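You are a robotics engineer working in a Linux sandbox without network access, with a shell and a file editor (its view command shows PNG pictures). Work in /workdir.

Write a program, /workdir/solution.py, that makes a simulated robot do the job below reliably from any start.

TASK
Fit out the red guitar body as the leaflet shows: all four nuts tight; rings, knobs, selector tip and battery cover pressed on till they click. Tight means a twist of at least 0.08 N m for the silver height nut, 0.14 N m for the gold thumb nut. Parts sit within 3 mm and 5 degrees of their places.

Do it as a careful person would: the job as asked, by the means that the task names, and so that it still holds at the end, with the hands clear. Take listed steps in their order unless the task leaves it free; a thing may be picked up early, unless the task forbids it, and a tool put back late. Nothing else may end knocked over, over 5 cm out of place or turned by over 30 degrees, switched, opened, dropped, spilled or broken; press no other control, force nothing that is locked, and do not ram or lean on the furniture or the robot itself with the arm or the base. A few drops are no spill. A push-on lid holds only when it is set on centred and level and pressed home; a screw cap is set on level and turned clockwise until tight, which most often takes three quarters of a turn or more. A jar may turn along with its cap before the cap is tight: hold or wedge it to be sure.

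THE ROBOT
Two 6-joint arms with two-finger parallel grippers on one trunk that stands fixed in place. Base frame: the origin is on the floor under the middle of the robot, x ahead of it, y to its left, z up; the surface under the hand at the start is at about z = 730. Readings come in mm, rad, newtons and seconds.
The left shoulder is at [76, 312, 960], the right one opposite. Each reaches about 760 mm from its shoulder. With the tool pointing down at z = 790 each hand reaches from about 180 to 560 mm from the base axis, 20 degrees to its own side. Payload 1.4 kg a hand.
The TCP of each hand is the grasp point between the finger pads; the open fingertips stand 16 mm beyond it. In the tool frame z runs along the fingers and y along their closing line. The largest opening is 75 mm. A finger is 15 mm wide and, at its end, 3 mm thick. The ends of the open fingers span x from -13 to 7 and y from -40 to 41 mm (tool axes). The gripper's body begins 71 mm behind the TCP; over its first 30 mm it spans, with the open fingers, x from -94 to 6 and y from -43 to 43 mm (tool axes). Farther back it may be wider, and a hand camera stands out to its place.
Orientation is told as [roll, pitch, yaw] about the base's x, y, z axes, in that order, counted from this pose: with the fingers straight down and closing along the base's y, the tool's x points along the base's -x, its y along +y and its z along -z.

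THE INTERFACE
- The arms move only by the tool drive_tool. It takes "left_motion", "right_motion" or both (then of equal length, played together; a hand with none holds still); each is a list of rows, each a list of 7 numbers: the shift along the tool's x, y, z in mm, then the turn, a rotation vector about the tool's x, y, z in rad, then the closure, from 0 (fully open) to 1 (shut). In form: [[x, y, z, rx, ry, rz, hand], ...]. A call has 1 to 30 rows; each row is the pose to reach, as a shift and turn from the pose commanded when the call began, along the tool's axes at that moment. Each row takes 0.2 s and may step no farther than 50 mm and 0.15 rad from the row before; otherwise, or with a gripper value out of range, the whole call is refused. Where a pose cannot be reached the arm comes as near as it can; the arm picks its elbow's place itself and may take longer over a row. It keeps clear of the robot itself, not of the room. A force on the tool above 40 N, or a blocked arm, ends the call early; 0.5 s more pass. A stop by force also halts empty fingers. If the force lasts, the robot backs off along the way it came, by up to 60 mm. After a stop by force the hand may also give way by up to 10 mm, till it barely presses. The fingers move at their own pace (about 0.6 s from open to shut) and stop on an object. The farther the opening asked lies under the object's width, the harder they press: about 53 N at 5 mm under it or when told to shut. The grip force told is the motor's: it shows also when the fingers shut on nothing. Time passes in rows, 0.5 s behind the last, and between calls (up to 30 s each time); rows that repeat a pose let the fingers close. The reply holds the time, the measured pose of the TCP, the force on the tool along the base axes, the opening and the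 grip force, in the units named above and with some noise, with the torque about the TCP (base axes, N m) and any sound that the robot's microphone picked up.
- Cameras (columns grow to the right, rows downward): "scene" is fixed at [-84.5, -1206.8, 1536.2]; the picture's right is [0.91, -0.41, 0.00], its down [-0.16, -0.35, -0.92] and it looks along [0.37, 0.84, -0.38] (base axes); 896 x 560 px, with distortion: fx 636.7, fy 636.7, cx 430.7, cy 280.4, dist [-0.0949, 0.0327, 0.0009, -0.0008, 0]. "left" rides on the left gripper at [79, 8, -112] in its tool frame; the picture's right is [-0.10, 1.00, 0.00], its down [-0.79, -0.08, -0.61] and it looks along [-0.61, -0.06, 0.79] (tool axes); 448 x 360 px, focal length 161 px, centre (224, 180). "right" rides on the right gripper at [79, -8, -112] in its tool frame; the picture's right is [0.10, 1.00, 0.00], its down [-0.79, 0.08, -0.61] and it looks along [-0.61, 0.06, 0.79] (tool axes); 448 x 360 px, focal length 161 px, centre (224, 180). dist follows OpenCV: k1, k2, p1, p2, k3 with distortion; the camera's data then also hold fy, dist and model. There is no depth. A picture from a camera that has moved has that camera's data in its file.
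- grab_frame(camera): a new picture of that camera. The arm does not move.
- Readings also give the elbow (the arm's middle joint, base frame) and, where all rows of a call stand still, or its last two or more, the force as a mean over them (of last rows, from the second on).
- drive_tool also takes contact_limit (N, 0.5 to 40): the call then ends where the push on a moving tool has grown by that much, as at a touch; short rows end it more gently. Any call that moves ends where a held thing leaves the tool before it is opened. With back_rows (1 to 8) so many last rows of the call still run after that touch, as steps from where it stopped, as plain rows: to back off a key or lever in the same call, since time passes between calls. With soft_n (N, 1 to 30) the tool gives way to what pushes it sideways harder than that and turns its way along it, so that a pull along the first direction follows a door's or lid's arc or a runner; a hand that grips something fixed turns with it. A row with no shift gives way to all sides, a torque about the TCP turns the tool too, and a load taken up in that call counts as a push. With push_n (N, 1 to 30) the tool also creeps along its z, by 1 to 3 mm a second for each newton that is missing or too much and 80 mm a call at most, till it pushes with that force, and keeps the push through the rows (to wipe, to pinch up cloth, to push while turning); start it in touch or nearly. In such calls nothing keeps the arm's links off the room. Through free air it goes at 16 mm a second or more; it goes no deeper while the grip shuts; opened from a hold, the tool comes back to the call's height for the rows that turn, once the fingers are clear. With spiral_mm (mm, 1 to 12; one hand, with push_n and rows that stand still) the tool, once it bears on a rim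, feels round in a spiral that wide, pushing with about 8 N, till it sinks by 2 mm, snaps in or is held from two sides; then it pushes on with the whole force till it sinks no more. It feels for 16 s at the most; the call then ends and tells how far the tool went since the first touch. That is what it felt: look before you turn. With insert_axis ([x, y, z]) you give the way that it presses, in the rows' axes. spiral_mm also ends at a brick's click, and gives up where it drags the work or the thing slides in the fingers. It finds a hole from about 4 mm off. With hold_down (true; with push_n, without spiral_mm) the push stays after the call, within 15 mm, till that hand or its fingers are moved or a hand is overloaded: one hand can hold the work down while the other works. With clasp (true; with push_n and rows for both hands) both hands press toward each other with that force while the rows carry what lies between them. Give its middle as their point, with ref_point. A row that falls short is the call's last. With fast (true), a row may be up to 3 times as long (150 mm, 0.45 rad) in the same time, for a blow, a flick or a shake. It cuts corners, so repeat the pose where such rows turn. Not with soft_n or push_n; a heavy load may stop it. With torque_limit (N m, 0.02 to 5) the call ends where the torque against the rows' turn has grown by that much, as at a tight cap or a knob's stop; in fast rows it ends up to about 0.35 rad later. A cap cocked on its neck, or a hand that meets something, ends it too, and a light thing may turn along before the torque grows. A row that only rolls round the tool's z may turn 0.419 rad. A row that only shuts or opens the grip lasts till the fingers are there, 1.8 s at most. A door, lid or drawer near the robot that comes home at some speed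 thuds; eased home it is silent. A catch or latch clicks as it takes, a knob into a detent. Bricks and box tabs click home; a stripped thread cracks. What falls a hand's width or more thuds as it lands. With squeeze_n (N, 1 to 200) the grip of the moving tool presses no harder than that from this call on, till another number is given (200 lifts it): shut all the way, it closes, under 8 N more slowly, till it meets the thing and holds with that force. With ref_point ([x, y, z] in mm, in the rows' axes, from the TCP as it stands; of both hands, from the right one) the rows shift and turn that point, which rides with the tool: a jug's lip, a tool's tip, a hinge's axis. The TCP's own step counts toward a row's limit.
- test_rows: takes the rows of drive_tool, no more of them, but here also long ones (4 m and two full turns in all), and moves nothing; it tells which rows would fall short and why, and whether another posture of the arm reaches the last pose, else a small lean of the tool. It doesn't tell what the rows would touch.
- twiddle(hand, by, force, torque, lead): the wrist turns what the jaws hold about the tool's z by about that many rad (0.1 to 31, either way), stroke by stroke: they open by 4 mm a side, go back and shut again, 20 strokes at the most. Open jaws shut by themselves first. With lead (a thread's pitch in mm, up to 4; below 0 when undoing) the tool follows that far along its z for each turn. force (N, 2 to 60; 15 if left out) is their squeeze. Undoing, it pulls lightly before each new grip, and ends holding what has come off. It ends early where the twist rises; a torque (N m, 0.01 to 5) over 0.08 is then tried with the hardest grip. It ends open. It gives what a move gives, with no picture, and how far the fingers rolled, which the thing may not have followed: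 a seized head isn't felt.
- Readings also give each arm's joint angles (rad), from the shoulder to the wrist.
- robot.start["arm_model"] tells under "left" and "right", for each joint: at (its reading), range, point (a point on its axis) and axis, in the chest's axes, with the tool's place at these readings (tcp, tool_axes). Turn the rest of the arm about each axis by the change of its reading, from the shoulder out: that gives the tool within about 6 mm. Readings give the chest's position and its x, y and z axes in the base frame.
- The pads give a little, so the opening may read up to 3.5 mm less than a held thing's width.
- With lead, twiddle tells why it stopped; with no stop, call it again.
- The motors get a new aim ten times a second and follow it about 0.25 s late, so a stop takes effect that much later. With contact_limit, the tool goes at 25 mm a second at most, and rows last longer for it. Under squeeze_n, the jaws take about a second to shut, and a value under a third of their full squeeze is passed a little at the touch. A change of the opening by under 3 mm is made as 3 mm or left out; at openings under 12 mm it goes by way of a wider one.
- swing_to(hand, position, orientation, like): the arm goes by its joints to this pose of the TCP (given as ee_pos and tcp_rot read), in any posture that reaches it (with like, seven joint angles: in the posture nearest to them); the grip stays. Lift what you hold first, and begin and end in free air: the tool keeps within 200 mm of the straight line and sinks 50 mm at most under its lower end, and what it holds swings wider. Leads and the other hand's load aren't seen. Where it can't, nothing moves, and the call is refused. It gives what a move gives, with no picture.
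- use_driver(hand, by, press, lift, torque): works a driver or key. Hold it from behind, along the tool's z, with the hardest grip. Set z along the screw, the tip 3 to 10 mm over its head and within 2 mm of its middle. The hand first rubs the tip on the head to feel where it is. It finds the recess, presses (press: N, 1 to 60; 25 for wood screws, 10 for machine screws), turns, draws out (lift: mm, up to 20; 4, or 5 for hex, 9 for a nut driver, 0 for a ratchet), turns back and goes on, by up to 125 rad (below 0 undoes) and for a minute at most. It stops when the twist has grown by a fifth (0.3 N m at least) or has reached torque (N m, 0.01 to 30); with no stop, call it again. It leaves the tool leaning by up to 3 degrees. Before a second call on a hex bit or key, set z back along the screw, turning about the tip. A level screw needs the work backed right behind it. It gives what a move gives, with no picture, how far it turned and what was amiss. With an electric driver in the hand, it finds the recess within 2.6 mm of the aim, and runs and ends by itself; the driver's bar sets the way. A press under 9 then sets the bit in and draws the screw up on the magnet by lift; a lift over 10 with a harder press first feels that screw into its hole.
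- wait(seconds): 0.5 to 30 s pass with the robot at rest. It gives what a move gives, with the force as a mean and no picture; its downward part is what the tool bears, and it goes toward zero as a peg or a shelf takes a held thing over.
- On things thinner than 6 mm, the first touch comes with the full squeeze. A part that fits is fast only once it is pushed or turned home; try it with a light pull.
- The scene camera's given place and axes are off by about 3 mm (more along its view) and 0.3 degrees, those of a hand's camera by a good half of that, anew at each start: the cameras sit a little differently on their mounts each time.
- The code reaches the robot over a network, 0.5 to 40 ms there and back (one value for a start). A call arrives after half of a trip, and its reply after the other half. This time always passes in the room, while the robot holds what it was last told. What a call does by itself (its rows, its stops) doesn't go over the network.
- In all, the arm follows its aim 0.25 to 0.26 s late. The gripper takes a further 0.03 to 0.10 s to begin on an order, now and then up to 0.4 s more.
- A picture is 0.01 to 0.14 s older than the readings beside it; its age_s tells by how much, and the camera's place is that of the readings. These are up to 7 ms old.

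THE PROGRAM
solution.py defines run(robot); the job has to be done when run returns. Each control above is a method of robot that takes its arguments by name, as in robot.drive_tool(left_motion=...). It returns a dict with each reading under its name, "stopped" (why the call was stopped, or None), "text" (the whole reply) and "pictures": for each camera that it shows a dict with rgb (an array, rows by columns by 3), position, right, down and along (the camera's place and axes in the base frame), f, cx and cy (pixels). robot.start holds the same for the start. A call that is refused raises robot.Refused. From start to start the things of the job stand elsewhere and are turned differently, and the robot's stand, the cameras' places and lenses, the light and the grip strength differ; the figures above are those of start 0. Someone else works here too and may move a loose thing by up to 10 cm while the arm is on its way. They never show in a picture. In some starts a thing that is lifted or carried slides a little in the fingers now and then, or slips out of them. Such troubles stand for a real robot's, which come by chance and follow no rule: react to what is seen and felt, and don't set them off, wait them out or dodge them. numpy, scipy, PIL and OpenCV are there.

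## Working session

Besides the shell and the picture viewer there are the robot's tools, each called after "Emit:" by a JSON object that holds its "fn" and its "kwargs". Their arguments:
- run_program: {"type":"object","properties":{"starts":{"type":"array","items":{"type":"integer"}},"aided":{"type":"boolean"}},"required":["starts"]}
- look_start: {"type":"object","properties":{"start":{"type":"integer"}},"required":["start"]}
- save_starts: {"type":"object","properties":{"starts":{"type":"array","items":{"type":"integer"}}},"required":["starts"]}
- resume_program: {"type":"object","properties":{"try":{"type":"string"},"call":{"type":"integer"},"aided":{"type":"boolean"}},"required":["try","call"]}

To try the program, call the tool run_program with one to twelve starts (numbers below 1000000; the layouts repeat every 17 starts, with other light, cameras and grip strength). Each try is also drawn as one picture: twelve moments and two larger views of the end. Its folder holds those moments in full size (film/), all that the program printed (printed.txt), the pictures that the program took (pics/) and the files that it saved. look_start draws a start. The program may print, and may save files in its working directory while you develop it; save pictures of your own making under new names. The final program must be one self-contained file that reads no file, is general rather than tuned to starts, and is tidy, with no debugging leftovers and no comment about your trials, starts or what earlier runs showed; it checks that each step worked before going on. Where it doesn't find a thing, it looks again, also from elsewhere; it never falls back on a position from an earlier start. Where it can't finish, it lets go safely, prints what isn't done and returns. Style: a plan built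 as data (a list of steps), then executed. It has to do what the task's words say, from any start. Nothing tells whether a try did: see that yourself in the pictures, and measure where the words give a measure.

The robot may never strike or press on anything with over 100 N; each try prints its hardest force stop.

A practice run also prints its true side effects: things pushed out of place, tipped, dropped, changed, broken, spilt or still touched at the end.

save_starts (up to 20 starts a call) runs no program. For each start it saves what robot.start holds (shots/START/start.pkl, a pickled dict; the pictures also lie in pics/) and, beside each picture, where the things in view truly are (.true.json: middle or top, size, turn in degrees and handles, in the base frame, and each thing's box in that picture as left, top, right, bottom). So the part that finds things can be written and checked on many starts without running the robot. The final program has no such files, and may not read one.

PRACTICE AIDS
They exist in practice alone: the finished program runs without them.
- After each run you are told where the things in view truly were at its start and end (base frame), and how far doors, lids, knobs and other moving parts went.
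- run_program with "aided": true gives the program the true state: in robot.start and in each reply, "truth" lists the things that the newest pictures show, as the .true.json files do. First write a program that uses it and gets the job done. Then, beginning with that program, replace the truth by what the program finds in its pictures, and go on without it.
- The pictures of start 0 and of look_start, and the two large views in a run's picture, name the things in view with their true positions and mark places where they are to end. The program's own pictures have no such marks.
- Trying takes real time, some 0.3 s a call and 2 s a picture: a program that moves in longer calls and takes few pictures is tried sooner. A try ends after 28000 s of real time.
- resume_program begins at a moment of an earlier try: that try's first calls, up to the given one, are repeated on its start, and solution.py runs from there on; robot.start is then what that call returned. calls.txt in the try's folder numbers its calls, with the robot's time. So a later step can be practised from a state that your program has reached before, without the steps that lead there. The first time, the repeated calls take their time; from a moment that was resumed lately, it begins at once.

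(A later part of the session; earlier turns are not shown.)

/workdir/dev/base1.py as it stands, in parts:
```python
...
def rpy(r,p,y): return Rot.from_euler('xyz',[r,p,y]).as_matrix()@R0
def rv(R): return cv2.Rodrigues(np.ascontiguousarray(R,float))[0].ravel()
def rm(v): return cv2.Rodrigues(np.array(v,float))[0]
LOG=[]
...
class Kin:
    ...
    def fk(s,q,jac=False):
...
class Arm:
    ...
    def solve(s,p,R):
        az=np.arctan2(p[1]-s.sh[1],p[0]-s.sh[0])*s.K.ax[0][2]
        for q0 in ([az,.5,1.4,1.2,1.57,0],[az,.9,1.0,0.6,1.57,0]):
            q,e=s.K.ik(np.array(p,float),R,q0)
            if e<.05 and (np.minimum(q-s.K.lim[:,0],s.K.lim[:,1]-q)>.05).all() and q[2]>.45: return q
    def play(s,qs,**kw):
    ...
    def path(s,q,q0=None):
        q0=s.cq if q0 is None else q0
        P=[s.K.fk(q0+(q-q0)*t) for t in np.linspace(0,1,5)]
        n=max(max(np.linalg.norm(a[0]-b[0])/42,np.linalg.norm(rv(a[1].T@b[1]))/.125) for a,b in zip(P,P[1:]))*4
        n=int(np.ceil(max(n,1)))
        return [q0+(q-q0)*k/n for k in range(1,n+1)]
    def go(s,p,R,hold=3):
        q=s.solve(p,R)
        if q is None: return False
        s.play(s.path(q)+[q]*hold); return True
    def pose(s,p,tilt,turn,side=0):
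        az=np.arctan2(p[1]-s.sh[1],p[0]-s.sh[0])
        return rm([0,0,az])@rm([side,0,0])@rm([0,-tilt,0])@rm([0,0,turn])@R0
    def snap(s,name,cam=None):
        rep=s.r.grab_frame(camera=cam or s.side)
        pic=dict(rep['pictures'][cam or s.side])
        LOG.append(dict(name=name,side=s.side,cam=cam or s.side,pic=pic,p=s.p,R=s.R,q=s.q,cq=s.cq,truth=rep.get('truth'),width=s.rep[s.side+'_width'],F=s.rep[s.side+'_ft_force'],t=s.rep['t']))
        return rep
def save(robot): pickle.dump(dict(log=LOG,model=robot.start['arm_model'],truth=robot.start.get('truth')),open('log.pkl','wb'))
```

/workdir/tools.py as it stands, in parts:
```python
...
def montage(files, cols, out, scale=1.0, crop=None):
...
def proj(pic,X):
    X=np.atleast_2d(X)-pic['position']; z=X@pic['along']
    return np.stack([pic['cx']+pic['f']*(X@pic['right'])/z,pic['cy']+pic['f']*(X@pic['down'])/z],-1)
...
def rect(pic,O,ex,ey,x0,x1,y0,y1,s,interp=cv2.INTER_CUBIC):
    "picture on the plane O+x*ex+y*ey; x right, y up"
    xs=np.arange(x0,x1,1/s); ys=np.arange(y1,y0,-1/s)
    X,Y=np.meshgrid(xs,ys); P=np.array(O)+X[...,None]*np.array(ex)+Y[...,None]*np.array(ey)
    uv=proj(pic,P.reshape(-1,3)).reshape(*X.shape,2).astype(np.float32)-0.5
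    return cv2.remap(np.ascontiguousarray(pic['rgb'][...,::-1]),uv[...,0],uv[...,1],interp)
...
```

View /workdir/tmp/a.png

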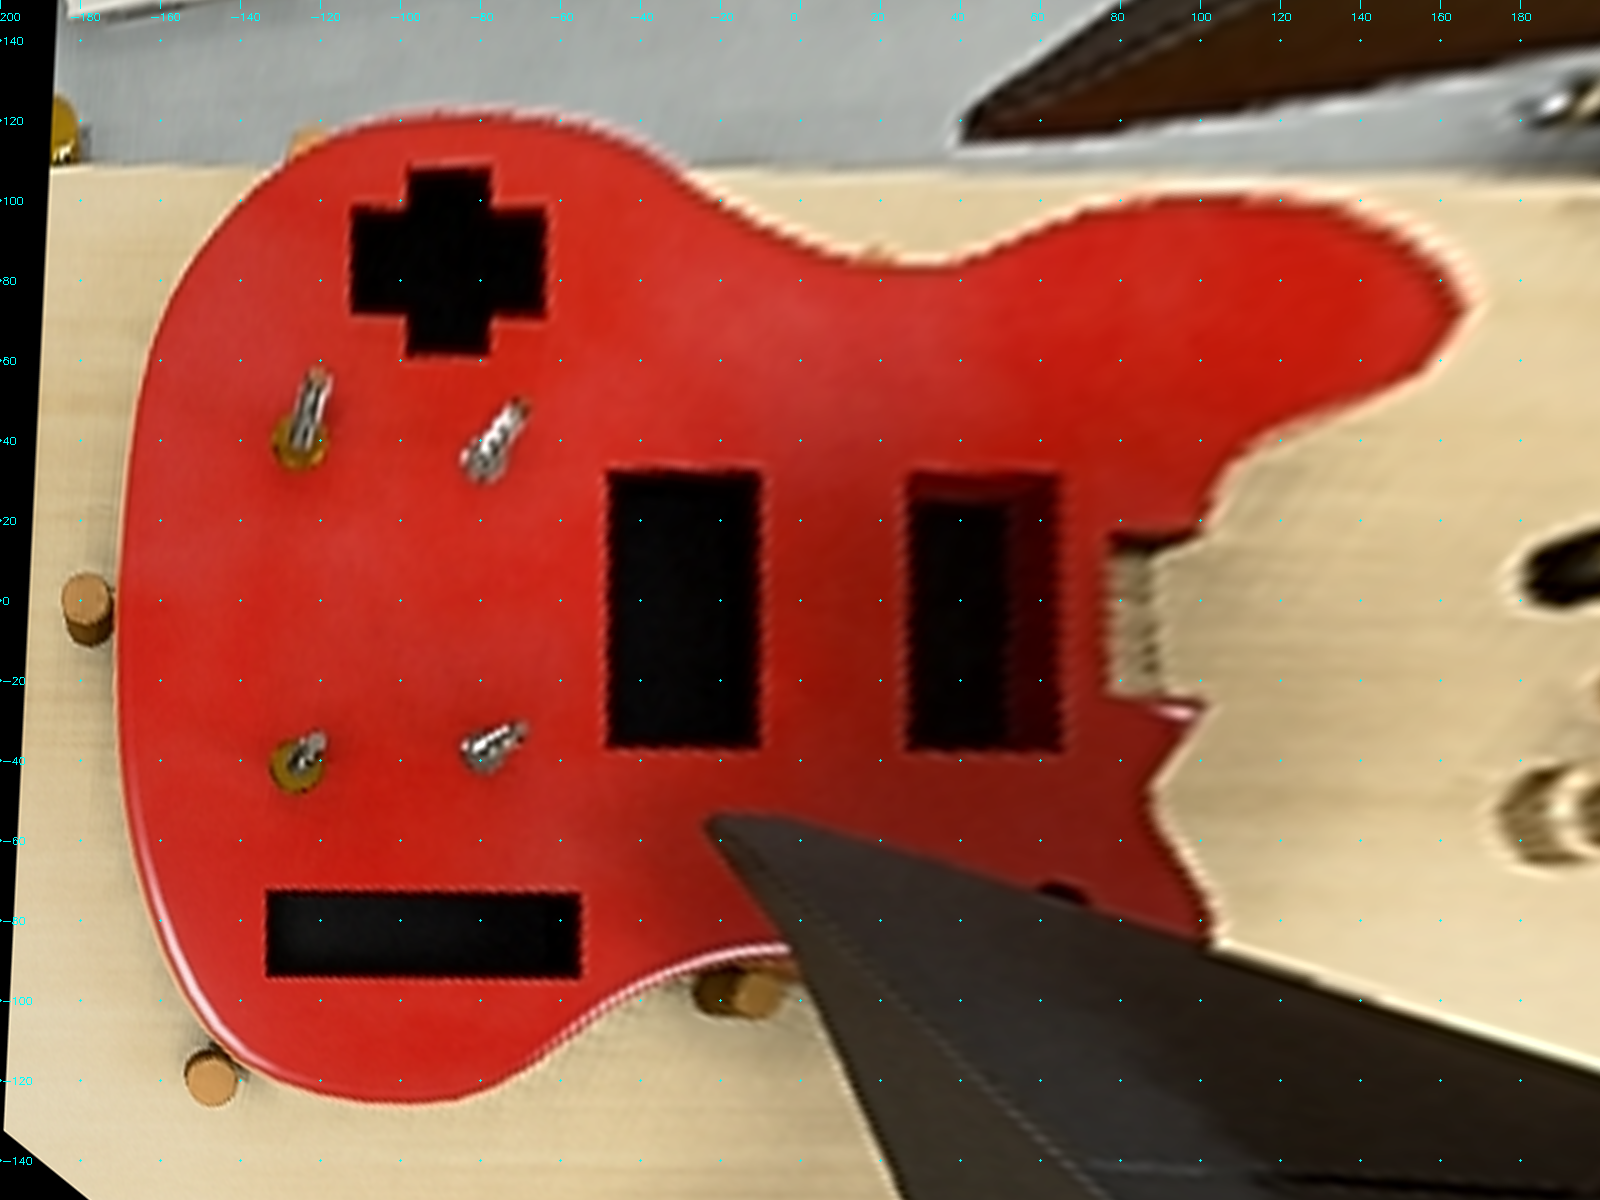

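```bash
cd /workdir; cat > tmp/gfit.py <<'E'
import sys; sys.path.insert(0,'/workdir'); sys.path.insert(0,'/workdir/dev')
from tools import *
from base1 import Kin, rm, rv
from scipy.optimize import least_squares
np.set_printoptions(suppress=True,linewidth=200,precision=2)
G0=np.array([-28.5,19.3,35,46.5,19.3,35, -93.5,-81,39.5,11, -87.5,86,24.5,13.5,10.5,23.5, 66,-79,8.5])
def samples(G):
    P=[];N=[]
    def poly(v):
        v=np.array(v,float)
        for a,b in zip(v,np.roll(v,-1,0)):
            d=b-a; L=np.linalg.norm(d); n=max(2,int(round(L/4/2)*2)) if False else NS[len(P)] if len(P)<len(NS) else NS.append(max(2,int(L/3))) or NS[-1]
            t=np.linspace(2.5/L,1-2.5/L,n)[:,None]; P.append(a+t*d); N.append(np.tile([d[1]/L,-d[0]/L],(n,1)))
    box=lambda x,y,a,b:[(x-a,y-b),(x+a,y-b),(x+a,y+b),(x-a,y+b)]
    poly(box(G[0],0,G[1],G[2])); poly(box(G[3],0,G[4],G[5])); poly(box(*G[6:10]))
    x,y,a,b,c,d=G[10:16]
    poly(np.array([(-a,-b),(-c,-b),(-c,-d),(c,-d),(c,-b),(a,-b),(a,b),(c,b),(c,d),(-c,d),(-c,b),(-a,b)])+[x,y])
    t=np.linspace(0,2*np.pi,16,endpoint=False); u=np.c_[np.cos(t),np.sin(t)]; P.append(G[16:18]+G[18]*u); N.append(u)
    P=np.vstack(P);N=np.vstack(N); return np.c_[P,0*P[:,0]],np.c_[N,0*P[:,0]]
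NS=[]
def cam(pic):
    u,_,v=np.linalg.svd(np.c_[pic['right'],pic['down'],pic['along']]); return u@v,np.array(pic['position'])
def pj(Xc): return Xc[:,:2]/Xc[:,2:]*161.4+[223.5,179.5]
def fit(e,Rg,tg,G,mask):
    "guitar pose in camera frame"
    Rc,c=cam(e['pic']); R=Rc.T@Rg; t=Rc.T@(tg-c); P,N=samples(G)
    im=e['pic']['rgb'][...,0].astype(np.float32)
    def meas(R,t,rng):
        X=P@R.T+t; u=pj(X); tt=pj((P+.5*np.c_[-N[:,1],N[:,0],0*N[:,0]])@R.T+t)-u; n=np.c_[tt[:,1],-tt[:,0]]; n/=np.linalg.norm(n,axis=1)[:,None]
        n*=np.sign(((pj((P+.5*N)@R.T+t)-u)*n).sum(1))[:,None]
        d=np.arange(-rng-1,rng+1.01,.25); S=(u[:,None]+d[:,None]*n[:,None]).astype(np.float32)
        pr=cv2.remap(im,S[...,0],S[...,1],cv2.INTER_LINEAR); g=pr[:,8:]-pr[:,:-8]; d=d[4:-4]
        ok=(X[:,2]>30)&(cv2.remap(mask,S[...,0],S[...,1],cv2.INTER_NEAREST).min(1)>0)
        return X,u,n,d,g*ok[:,None],ok
    best=None
    X,u,n,d,g,ok=meas(R,t,1); gx=cv2.Sobel(cv2.GaussianBlur(im,(0,0),1.5),5,1,0)*mask; gy=cv2.Sobel(cv2.GaussianBlur(im,(0,0),1.5),5,0,1)*mask
    for dx in np.arange(-24,25,2):
        for dy in np.arange(-24,25,2):
            S=pj(X+Rc.T@[dx,dy,0]).astype(np.float32)[None]
            sc=np.clip(cv2.remap(gx,S[...,0],S[...,1],1)[0]*n[:,0]+cv2.remap(gy,S[...,0],S[...,1],1)[0]*n[:,1],-150,150).sum()
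            if best is None or sc>best[0]: best=(sc,dx,dy)
    t=t+Rc.T@[best[1],best[2],0]
    for rng in (6,5,4,3,2,2,2):
        X,u,n,d,g,ok=meas(R,t,rng); k=g.argmax(1); m=g.max(1)
        w=np.clip(g-.6*m[:,None],0,None)*(np.abs(d-d[k][:,None])<1.6); off=(w*d).sum(1)/(w.sum(1)+1e-6); good=ok&(m>35)
        if good.sum()<40: return None
        tgt=u+off[:,None]*n
        f=lambda x:np.r_[((pj(P@(rm(x[3:])@R).T+t+x[:3])-tgt)*n).sum(1)[good],x[:3]/100,x[3:]]
        r=least_squares(f,np.zeros(6),loss='cauchy',f_scale=rng/5); R=rm(r.x[3:])@R; t=t+r.x[:3]
    res=((pj(P@R.T+t)-tgt)*n).sum(1); good&=np.abs(res)<.8
    return dict(R=R,t=t,tgt=tgt,n=n,good=good,rms=res[good].std())
if __name__=='__main__':
  out={}
  for s,c in ((9,(467,42)),(4,(564,-6)),(16,(464,-56))):
    D=pickle.load(open('runs/007_start%d/log.pkl'%s,'rb')); out[s]=[]
    for side in ('left','right'):
        E=[e for e in D['log'] if e['cam']==side]
        med=np.percentile([e['pic']['rgb'].max(2) for e in E],80,axis=0); m=np.zeros((360,448),np.uint8); m[140:,80:370]=med[140:,80:370]<110
        cv2.imwrite('tmp/mask_%s.png'%side,m*255); mask=1-cv2.dilate(m,np.ones((5,5),np.uint8))
        for e in E:
            if e['name'] in('guitar','survey'):
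                r=fit(e,rm([0,0,-np.pi/2]),np.array([*c,777.]),G0,mask)
                if r and r['good'].sum()>150: r.update(q=e['q'],cq=e['cq'],side=side,p=e['p'],Rt=e['R'],cam=cam(e['pic']),F=e['F']); out[s].append(r)
    print(s,len(out[s]),np.median([r['rms'] for r in out[s]]))
    for r in out[s][::5]:
        Rc,cp=r['cam']; print(r['side'],r['good'].sum(),Rc@r['t']+cp,np.degrees(rv(Rc@r['R']@rm([0,0,np.pi/2]))))
  pickle.dump(out,open('tmp/gfit.pkl','wb'))
E
time python3 tmp/gfit.py
```

```text
9 63 0.23339274784624114
left 198 [458.43  42.73 775.02] [ 0.53  0.82 -0.23]
left 214 [463.27  40.83 780.32] [-0.46  0.3  -0.51]
left 266 [464.53  42.64 777.94] [ 0.35 -0.21 -0.03]
left 204 [464.77  40.66 781.33] [ 0.48  0.13 -0.72]
left 262 [464.67  40.74 779.24] [ 0.04  0.56 -0.58]
left 189 [464.04  39.66 780.24] [ 0.09  0.63 -0.5 ]
left 246 [465.19  43.64 780.91] [ 0.19 -0.07 -0.28]
right 152 [461.7   36.97 777.58] [-3.84  2.6   0.45]
right 248 [460.9   40.13 774.13] [-1.27  1.9   1.22]
right 261 [464.34  39.88 776.14] [-1.33  1.31  1.15]
right 255 [462.92  40.28 774.11] [-0.62  1.56  0.92]
right 184 [462.61  37.4  772.91] [-1.81  0.91  0.52]
right 236 [465.38  39.28 770.17] [-1.65  1.04  0.97]
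4 14 0.20787738354968194
left 161 [567.18 -55.9  775.22] [-0.38 -0.39  1.15]
right 265 [562.67 -56.56 786.4 ] [ 0.42 -1.02 -1.1 ]
right 198 [563.59 -56.37 786.6 ] [-0.23 -1.05 -1.01]
16 1 0.24556879829803435
right 254 [ 460.16 -106.08  779.63] [ 2.92  3.43 -2.6 ]
real	0m16.954s
user	0m16.522s
sys	0m0.323s
```

```bash
cd /workdir; sed -i 's/(4,(564,-6)),(16,(464,-56))/(4,(564,-56)),(16,(464,-106))/; s/for r in out\[s\]\[::5\]:/for r in out[s][::50]:/' tmp/gfit.py; python3 tmp/gfit.py; cat > tmp/kfit.py <<'E'
from gfit import *
out=pickle.load(open('tmp/gfit.pkl','rb')); samples(G0)
C={9:(467,42),4:(564,-56),16:(464,-106)}
def feats(K,r):
    p,R,J=K.fk(r['q'],True)
    # gravity lever of a point mass near the gripper
    pc=p-R[:,2]*130-R[:,0]*44
    A=J[3:].T; Jc=J[:3].T+np.cross(A,pc-p)
    return p,R,J,-Jc[:,2]/500,r['cq']-r['q']
def model(K,r,x,mode):
    p,R,J,g,fr=r.setdefault('ft',feats(K,r))
    dq=x[:6].copy()
    if 'g' in mode: dq+=x[12:18]*g
    if 'f' in mode: dq+=x[18:24]*fr*50
    if 's' in mode: dq+=x[24:30]*np.tanh(g*200)
    p2,R2=K.fk(r['q']+dq)
    Rc,c=r['cam']; Rm=R.T@Rc; tm=R.T@(c-p)
    return R2@Rm@rm(x[9:12]),p2+R2@(tm+x[6:9]*300)
P,N=samples(G0)
def dev(r,Rc,c,tg):
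    X=(P[r['good']][::6]@rm([0,0,-np.pi/2]).T+tg-c)@Rc
    return ((pj(X)-r['tgt'][r['good']][::6])*r['n'][r['good']][::6]).sum(1)
if __name__=='__main__':
 for s in out:
  D=pickle.load(open('runs/007_start%d/log.pkl'%s,'rb'))
  for side in ('left','right'):
    K=Kin(D['model'][side]); E=[r for r in out[s] if r['side']==side]
    for mode in ('','g','gf','gfs'):
        sig=np.r_[[.03]*6,[1.5/300]*3,[.003]*3,[.03]*18]
        f=lambda x:np.concatenate([dev(r,*model(K,r,x,mode),np.array([*C[s],777.])+x[30:]*300) for r in E]+[x/np.r_[sig,.5/300,.5/300,2/300]*.5])
        r=least_squares(f,np.zeros(33),loss='soft_l1',f_scale=.5,max_nfev=15); x=r.x
        print(s,side,len(E),'%3s'%mode,'rms %.2f'%np.sqrt(np.mean(r.fun[:-33]**2)),'off',np.round(x[:6]*1000).astype(int),'mnt',np.round(x[6:9]*300,1),np.round(x[9:12]*1000).astype(int),*[np.round(x[12+6*i:18+6*i]*1000).astype(int) for i in range(len(mode))],np.round(x[32]*300,1))
E
PYTHONPATH=tmp python3 tmp/kfit.py
```

```text
9 63 0.23339274784624114
left 198 [458.43  42.73 775.02] [ 0.53  0.82 -0.23]
right 255 [462.92  40.28 774.11] [-0.62  1.56  0.92]
4 68 0.23691435863451787
left 216 [569.53 -59.96 772.12] [-0.47 -0.07  1.1 ]
right 258 [565.64 -61.98 786.08] [-0.21 -0.85 -1.56]
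16 59 0.2504926020543723
left 221 [ 462.48 -116.9   782.4 ] [-0.66 -2.05 -0.5 ]
right 225 [ 453.66 -110.7   771.23] [ 1.88  1.95 -3.66]Traceback (most recent call last):
  File "/workdir/tmp/kfit.py", line 1, in <module>
    from gfit import *
  File "/workdir/tmp/gfit.py", line 2, in <module>
    from tools import *
  File "/workdir/tools.py", line 1, in <module>
    import cv2, numpy as np, json, pickle, glob
ModuleNotFoundError: No module named 'cv2'
```

```bash
cd /workdir; echo $PYTHONPATH; time python3 tmp/kfit.py
```

```text
9 left 32     rms 0.98 off [ 6 27 -6 -5 -1 10] mnt [ 3.1  0.5 -4.5] [-5  0 -1] -4.6
9 left 32   g rms 0.78 off [  5 -75  28  -1   0   9] mnt [-0.1  0.7 -5. ] [ 4 -2 -3] [  0  60  -9   9 -32   0] 10.3
9 left 32  gf rms 0.54 off [  4 -76  32   1  -1  10] mnt [-0.4  0.9 -4. ] [ 3 -1 -1] [  0  65 -27  41  -7   0] [-11  -1   0   0  -2  -3] 9.7
9 left 32 gfs rms 0.54 off [  4 -39  16   1  -2  10] mnt [-0.4  0.9 -3.5] [ 3 -1 -1] [  0  65 -26  47 -22   0] [-11  -1   0   0  -2  -3] [  0 -39  16   0   1  34] 9.4
9 right 31     rms 0.80 off [ -5  23  -2 -38  -1  13] mnt [ 1.4 -1.2 -4.7] [-2  3  3] -7.1
9 right 31   g rms 0.72 off [ -1 -58  46 -24  -1  15] mnt [-0.  -0.8 -8.4] [0 2 2] [   0   45  -51   -9 -118    0] 10.0
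9 right 31  gf rms 0.47 off [  0 -68  39 -20   0  17] mnt [ 0.2 -0.2 -5.7] [-1  1  1] [  0  51 -51  40 -19   0] [-13  -1  -1  -1  -3  -4] 12.0
9 right 31 gfs rms 0.44 off [  0 -33  18 -19  -1  17] mnt [ 0.6 -0.  -4.4] [-3  0  0] [   0   49  -47   51 -305    0] [-12  -1  -1  -1  -3  -3] [  0 -33  18   0   5  32] 10.9
4 left 34     rms 0.82 off [  8  17   3 -17   2  -8] mnt [ 1.4  1.8 -2.9] [-4 -2 -2] -6.3
4 left 34   g rms 0.78 off [  9 -46  42  -9   2  -8] mnt [-0.   1.9 -3.1] [-1 -2 -3] [  0  34 -40  32  28   0] 5.1
4 left 34  gf rms 0.51 off [  9 -41  28  -6   1  -6] mnt [-0.1  1.6 -2.5] [ 0 -1 -1] [  0  32 -22  14  -2   0] [-10  -1  -1  -1  -4  -2] 4.3
4 left 34 gfs rms 0.51 off [  9 -19  14  -3   1  -6] mnt [-0.1  1.5 -3.6] [ 0  0 -1] [  0  30 -24   4  22   0] [-10  -1  -1  -1  -5  -2] [  0 -19  14  -3  -2  31] 4.8
4 right 34     rms 0.93 off [ -6  17   3  13 -23 -12] mnt [ 2.5  2.  -1.4] [-8 -1 -3] -4.7
4 right 34   g rms 0.83 off [ -2 -87  70  26 -23 -12] mnt [-0.5  1.7 -3. ] [-1  0 -2] [  0  60 -85  84 -19   1] 15.2
4 right 34  gf rms 0.44 off [ -9 -39   2  31 -25 -16] mnt [-0.   2.  -1.5] [-3  0 -2] [  0  31   7 -12   2   0] [-12  -1  -1  -1  -3  -2] 8.0
4 right 34 gfs rms 0.43 off [ -8 -29   6  30 -25 -15] mnt [-0.5  1.9 -1.1] [-2  1 -2] [  0  41  -2   0 -17   0] [-12  -1  -1  -1  -2  -3] [  0 -29   6   3   1 -27] 11.2
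16 left 28     rms 0.72 off [ 8 20  4 21  6  9] mnt [-0.9  1.4  1.6] [ -5  -4 -10] -4.0
16 left 28   g rms 0.65 off [  7 -37   8  26   6  12] mnt [-2.7  0.9  4. ] [ 0 -4 -7] [ 0 30 24 11 56  0] 3.2
16 left 28  gf rms 0.48 off [  8 -56   7  35   4  15] mnt [-3.4  0.6  3.8] [ 1 -4 -4] [ 0 41 27 -6 34  0] [-10  -1   0  -1  -5  -1] 7.3
16 left 28 gfs rms 0.46 off [  8 -26   7  33   2  15] mnt [-3.4  0.4  3.8] [ 1 -3 -2] [  0  39  13 -10 -23   0] [-10  -1   0  -1  -4  -1] [  0 -26   7   2   1  -2] 6.9
16 right 31     rms 1.03 off [  9  13   0 -17  32 -66] mnt [ 0.9  0.5 -2.4] [-1  2  0] -3.5
16 right 31   g rms 0.88 off [  12 -105   71   -7   34  -78] mnt [-0.9  1.8 -3. ] [ 3 -4 10] [  0  78 -87  78  26   0] 13.3
16 right 31  gf rms 0.45 off [  6 -88  41  -5  29 -80] mnt [-0.5  2.3 -3.3] [ 1 -5  7] [  0  71 -54  53 -13   0] [-10  -2  -1   0  -4  -2] 12.1
16 right 31 gfs rms 0.44 off [  6 -43  20  -7  29 -71] mnt [-0.5  1.2 -2.1] [1 1 0] [   0   70  -48   59 -132    0] [-10  -2  -1   0  -4  -2] [  0 -43  20   0   3 -25] 10.5
real	1m24.031s
user	1m44.055s
sys	0m0.357s
```

```bash
cd /workdir
cat dev/base1.py > solution.py; cat >> solution.py <<'E'
def run(robot):
    A={s:Arm(robot,s) for s in ('left','right')}
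    T={}
    def note(rep):
        for t in rep['truth']: T[(t['name'],tuple(t['centre']))]=t
    note(robot.start)
    for s,sg in (('left',1),('right',-1)):
        a=A[s]; a.play(a.path(a.solve([300,sg*560,950],a.pose([300,sg*560],0,0))))
    note(A['left'].snap('scene','scene'))
    for s,sg in (('left',1),('right',-1)):
        a=A[s]; park=a.cq.copy()
        for y in (400,250):
            p=[450,sg*y,900]; a.go(p,a.pose(p,.2,0)); note(a.snap('survey'))
        for (name,c),t in list(T.items()):
            if c[1]*sg<120 or 'body' in name or 'board' in name or np.hypot(c[0]-60,c[1]-sg*300)<430: continue
            for tilt,z,back,side in ((1.15,825,-20,0),(1.15,825,-20,.5),(1.15,825,-20,-.5),(0.9,825,-40,0)):
                R=rm([0,0,side])@a.pose(c,tilt,0); h=R[:,2]*[1,1,0]; h/=np.linalg.norm(h)
                p=np.array([c[0],c[1],z])-h*back
                if a.solve(p,R) is not None and a.go(p+[0,0,70],R,0) and a.go(p,R): a.snap('part '+name); LOG[-1]['c']=c; a.go(p+[0,0,70],R,0)
        a.go([450,sg*100,950],a.pose([450,sg*100],.3,0))
        for y in (100,20,-60):
            for x,z,tilt in ((640,860,.7),(690,940,1.0),(720,1020,1.1)):
                p=[x,sg*y,z]
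                if a.go(p,a.pose(p,tilt,0)): a.snap('leaf')
        a.go([450,sg*100,950],a.pose([450,sg*100],.3,0))
        a.play(a.path(park))
    L,R=A['left'],A['right']
    for g in (0,1):
        R.g=g
        for turn in (0,1.57):
            R.go([400,-100,900],rpy(0,0,turn))
            p=[400,-10,870]
            L.go([400,100,950],rpy(0,0,-1.57)@rm([0,0,0]))
            L.go(np.array([400,-15,850]),rm([0,0,-1.57])@rpy(0,-.7,0)); L.snap('finger'); LOG[-1]['other']=(R.p,R.R); R.snap('own')
            L.go([400,150,950],rpy(0,0,-1.0))
    save(robot)
E
```

```text
(no output)
```

Emit:
{"fn": "run_program", "kwargs": {"starts": [8,7], "aided": true}}

```text
start 8: the program ran to its end; ended at 225 s after 185 calls; force stops 0; side effects: none; picture: runs/008_start8/film.png
truly, at the start (base frame, mm): black guitar pickup middle [520.0, 480.0, 751.0], turned 122.0 degrees; silver guitar pickup middle [536.0, 345.0, 755.0], turned -90.0 degrees; silver guitar bridge middle [649.0, 270.0, 747.0], turned -90.0 degrees; gold tailpiece middle [441.0, 244.0, 748.0], turned -86.0 degrees; silver control plate middle [687.0, -295.0, 758.0], turned -122.0 degrees; pickup selector middle [399.0, -171.0, 763.0], turned -154.0 degrees; blue preamp battery middle [394.0, -302.0, 750.0], turned -24.0 degrees; cream pickup ring middle [682.0, 462.0, 746.0], turned -57.0 degrees; cream pickup ring middle [436.0, 399.0, 746.0], turned -8.0 degrees; silver height nut middle [441.0, 285.0, 746.0], turned -158.0 degrees; gold thumb nut middle [369.0, 331.0, 736.0], turned 30.0 degrees; silver height nut middle [374.0, 443.0, 740.0], turned 30.0 degrees; gold thumb nut middle [362.0, 214.0, 736.0], turned 178.0 degrees; black control knob middle [469.0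, -355.0, 750.0], turned 3.0 degrees; orange selector tip middle [568.0, -284.0, 748.0], turned 152.0 degrees; black battery cover middle [608.0, -194.0, 751.0], turned -159.0 degrees
truly, at the end (base frame, mm): black guitar pickup middle [520.0, 480.0, 751.0], turned 122.0 degrees; silver guitar pickup middle [536.0, 345.0, 755.0], turned -90.0 degrees; silver guitar bridge middle [649.0, 270.0, 747.0], turned -90.0 degrees; gold tailpiece middle [441.0, 244.0, 748.0], turned -86.0 degrees; silver control plate middle [687.0, -295.0, 758.0], turned -122.0 degrees; pickup selector middle [399.0, -171.0, 763.0], turned -154.0 degrees; blue preamp battery middle [394.0, -302.0, 750.0], turned -24.0 degrees; cream pickup ring middle [682.0, 462.0, 746.0], turned -57.0 degrees; cream pickup ring middle [436.0, 399.0, 746.0], turned -8.0 degrees; silver height nut middle [441.0, 285.0, 746.0], turned -158.0 degrees; gold thumb nut middle [369.0, 331.0, 736.0], turned 30.0 degrees; gold thumb nut middle [362.0, 214.0, 736.0], turned 178.0 degrees; black control knob middle [469.0, -355.0, 750.0], turned 3.0 degrees; black control knob middle [730.0, -198.0, 738.0], turned -89.0 degrees; orange selector tip middle [568.0, -284.0, 748.0], turned 152.0 degrees; black battery cover middle [608.0, -194.0, 751.0], turned -159.0 degrees

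start 7: the program ran to its end; ended at 225 s after 189 calls; force stops 0; side effects: none; picture: runs/008_start7/film.png
truly, at the start (base frame, mm): black guitar pickup middle [554.0, 408.0, 755.0], turned -173.0 degrees; silver guitar pickup middle [462.0, 446.0, 749.0], turned 90.0 degrees; silver guitar bridge middle [411.0, 151.0, 747.0], turned 175.0 degrees; gold tailpiece middle [371.0, 245.0, 736.0], turned 0.0 degrees; silver control plate middle [483.0, -438.0, 754.0], turned 42.0 degrees; pickup selector middle [584.0, -324.0, 763.0], turned -161.0 degrees; blue preamp battery middle [421.0, -239.0, 750.0], turned 176.0 degrees; cream pickup ring middle [630.0, 412.0, 746.0], turned -159.0 degrees; cream pickup ring middle [701.0, 289.0, 747.0], turned 75.0 degrees; silver height nut middle [677.0, 202.0, 746.0], turned 153.0 degrees; gold thumb nut middle [588.0, 220.0, 748.0], turned -108.0 degrees; silver height nut middle [420.0, 304.0, 746.0], turned -147.0 degrees; gold thumb nut middle [366.0, 337.0, 740.0], turned -81.0 degrees; black control knob middle [534.0, -345.0, 750.0], turned 89.0 degrees; orange selector tip middle [406.0, -184.0, 748.0], turned 63.0 degrees; black battery cover middle [445.0, -327.0, 751.0], turned -179.0 degrees
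truly, at the end (base frame, mm): black guitar pickup middle [554.0, 408.0, 755.0], turned -173.0 degrees; silver guitar bridge middle [411.0, 151.0, 747.0], turned 175.0 degrees; gold tailpiece middle [371.0, 245.0, 736.0], turned 0.0 degrees; silver control plate middle [483.0, -438.0, 754.0], turned 42.0 degrees; pickup selector middle [584.0, -324.0, 763.0], turned -161.0 degrees; blue preamp battery middle [421.0, -239.0, 750.0], turned 176.0 degrees; cream pickup ring middle [630.0, 412.0, 746.0], turned -159.0 degrees; cream pickup ring middle [701.0, 289.0, 747.0], turned 75.0 degrees; silver height nut middle [677.0, 202.0, 746.0], turned 153.0 degrees; gold thumb nut middle [588.0, 220.0, 748.0], turned -108.0 degrees; silver height nut middle [420.0, 304.0, 746.0], turned -147.0 degrees; gold thumb nut middle [366.0, 337.0, 740.0], turned -81.0 degrees; black control knob middle [722.0, -257.0, 740.0], turned -104.0 degrees; black control knob middle [534.0, -345.0, 750.0], turned 89.0 degrees; orange selector tip middle [406.0, -184.0, 748.0], turned 63.0 degrees; black battery cover middle [445.0, -327.0, 751.0], turned -179.0 degrees
```

```bash
cd /workdir; python3 -c "
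from tools import *
ims=[];lv=[];fi=[]
for s in (8,7):
  D=pickle.load(open('runs/008_start%d/log.pkl'%s,'rb'))
  for e in D['log']:
    if e['name'].startswith('part') and any(w in e['name'] for w in ['plate','cover','selector','bridge','ring']) and len(ims)<24:
        c=np.array(e['c']); v=c-e['pic']['position']; v/=np.linalg.norm(v); ex=np.cross(v,[0,0,1]); ex/=np.linalg.norm(ex); ey=np.cross(ex,v)
        if proj(e['pic'],c)[0,1]<15 or ('ring' in e['name'] and (s==7 or len(ims)>4)): continue
        ims.append(rect(e['pic'],c,ex,ey,-50,50,-30,30,4.5))
    if e['name']=='leaf' and s==8: lv.append(e['pic']['rgb'][::-1,::-1,::-1])
    if e['name'] in('finger','own') and s==8: fi.append(e['pic']['rgb'][::-1,::-1,::-1])
print(len(ims),len(lv))
montage(ims,4,'tmp/a.png'); montage(lv[:12],4,'tmp/b.png'); montage(fi,4,'tmp/c.png')
"
```

```text
24 6
```

View /workdir/tmp/a.png

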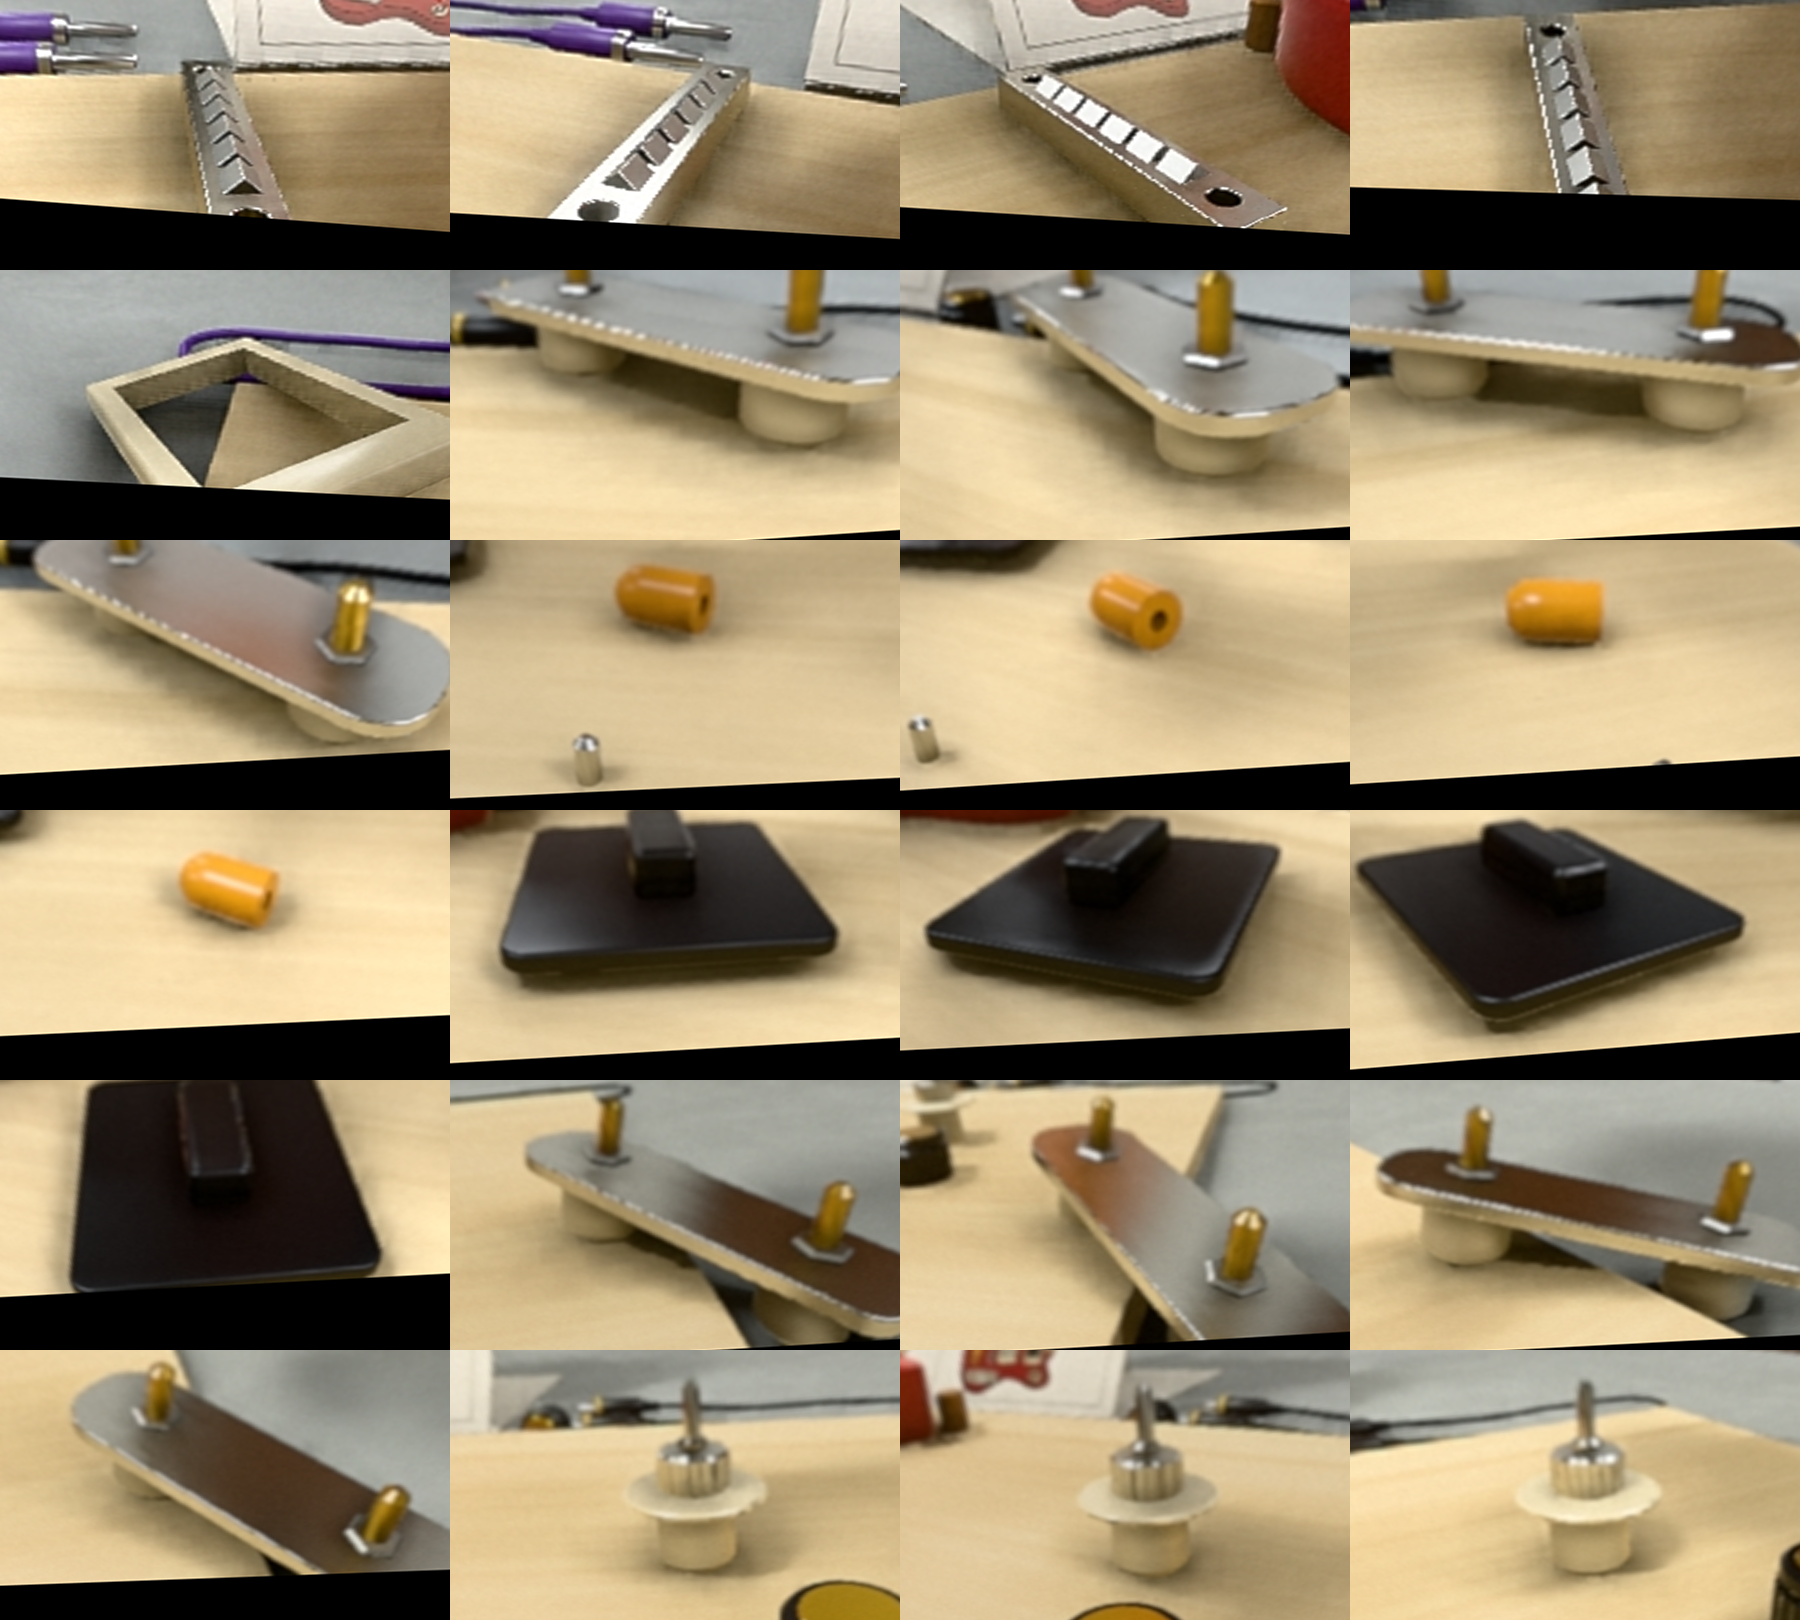

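View /workdir/tmp/c.png

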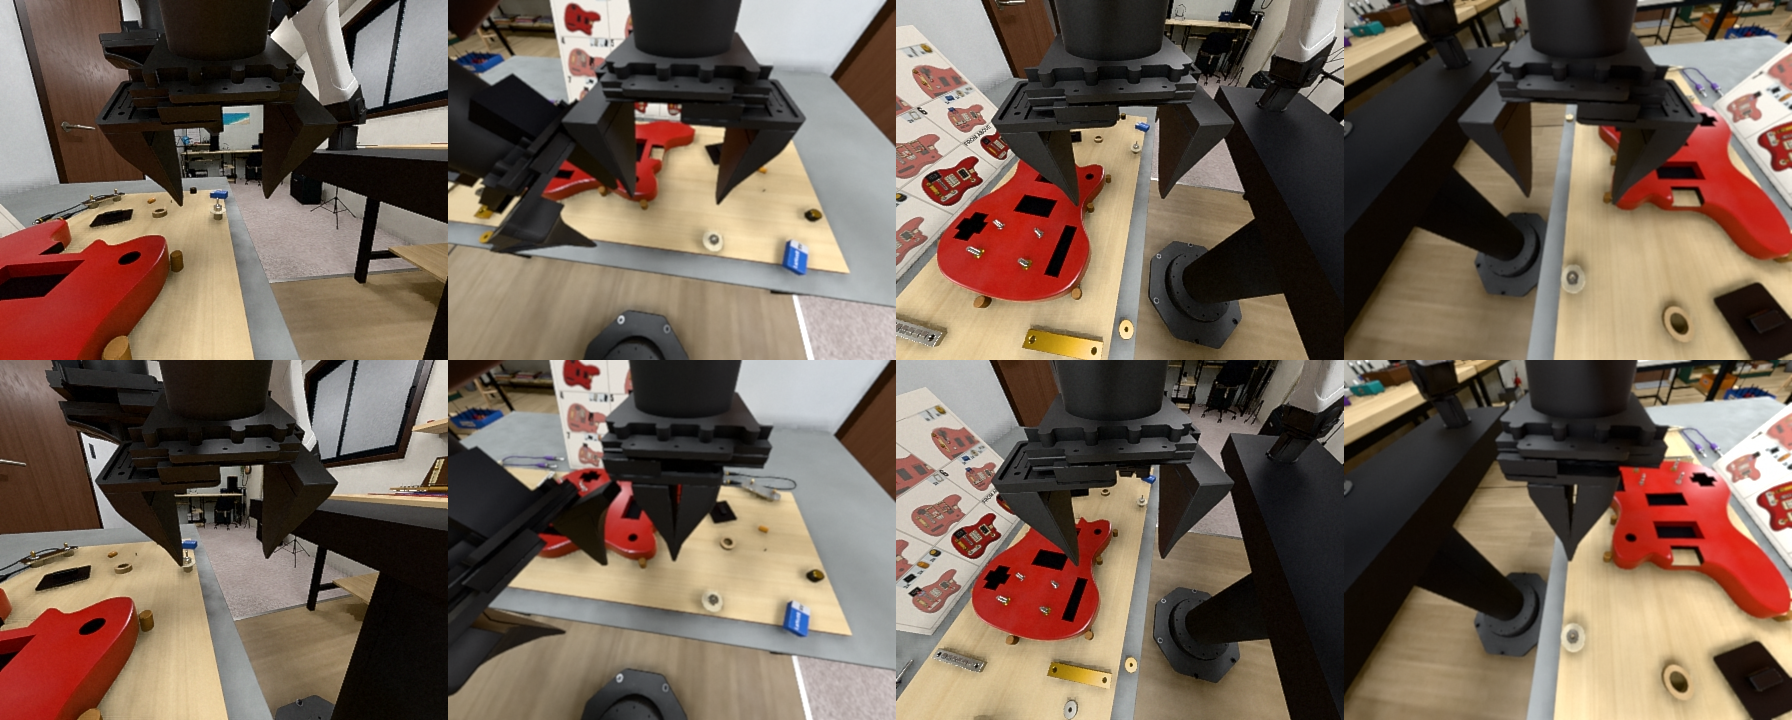

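```bash
cd /workdir; cat > tmp/leaf.py <<'E'
from tools import *
import glob
ref=cv2.imread('shots/9/pics/000_scene.png')
src=np.float32([[190+599/3.2,30+51/3.2],[190+1263/3.2,30+58/3.2],[190+1199/3.2,30+510/3.2],[190+622/3.2,30+509/3.2]])
W,H=1600,1320; dst=np.float32([[0,0],[W,0],[W,H],[0,H]])
T=cv2.warpPerspective(ref,cv2.getPerspectiveTransform(src,dst),(W,H),flags=cv2.INTER_CUBIC)
Ts=cv2.resize(T,None,fx=.3,fy=.3,interpolation=cv2.INTER_AREA)
sift=cv2.SIFT_create(); k0,d0=sift.detectAndCompute(Ts,None)
fs=glob.glob('runs/00[378]*/pics/*_left.png')+glob.glob('runs/00[78]*/pics/*_right.png')
best=np.zeros((3,3)); out=T.copy()
for f in fs:
    im=cv2.imread(f); k,d=sift.detectAndCompute(im,None)
    if d is None: continue
    m=[a for a,b in cv2.BFMatcher().knnMatch(d,d0,k=2) if a.distance<.8*b.distance]
    if len(m)<12: continue
    Hm,inl=cv2.findHomography(np.float32([k[a.queryIdx].pt for a in m]),np.float32([k0[a.trainIdx].pt for a in m])/.3,cv2.RANSAC,8)
    if Hm is None or inl.sum()<12: continue
    Hi=np.linalg.inv(Hm); w=None
    for r in range(3):
        for c in range(3):
            x0,x1,y0,y1=c*533,c*533+533,130+r*385,130+r*385+385
            u=cv2.perspectiveTransform(np.float32([[[x0,y0],[x1,y0],[x1,y1],[x0,y1]]]),Hi)[0]
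            ar=min(np.linalg.norm(u[0]-u[1])+np.linalg.norm(u[2]-u[3]),1.38*(np.linalg.norm(u[1]-u[2])+np.linalg.norm(u[0]-u[3])))
            if ar>best[r,c] and ar<900:
                w=cv2.warpPerspective(im,Hm,(W,H),flags=cv2.INTER_CUBIC) if w is None else w
                a=cv2.GaussianBlur(w[y0:y1,x0:x1],(0,0),10).ravel(); b=cv2.GaussianBlur(T[y0:y1,x0:x1],(0,0),10).ravel()
                if np.corrcoef(a,b)[0,1]>.75: best[r,c]=ar; out[y0:y1,x0:x1]=w[y0:y1,x0:x1]
print(best/2); cv2.imwrite('tmp/a.png',out)
E
python3 tmp/leaf.py
```

```text
[[109.33587646 104.65473938  87.55664825]
 [139.91798401 111.69463348  96.50029755]
 [134.79066467 110.86808014 120.25598907]]
numpy/lib/_function_base_impl.py:3065: RuntimeWarning: invalid value encountered in divide
  c /= stddev[:, None]
numpy/lib/_function_base_impl.py:3066: RuntimeWarning: invalid value encountered in divide
  c /= stddev[None, :]
```

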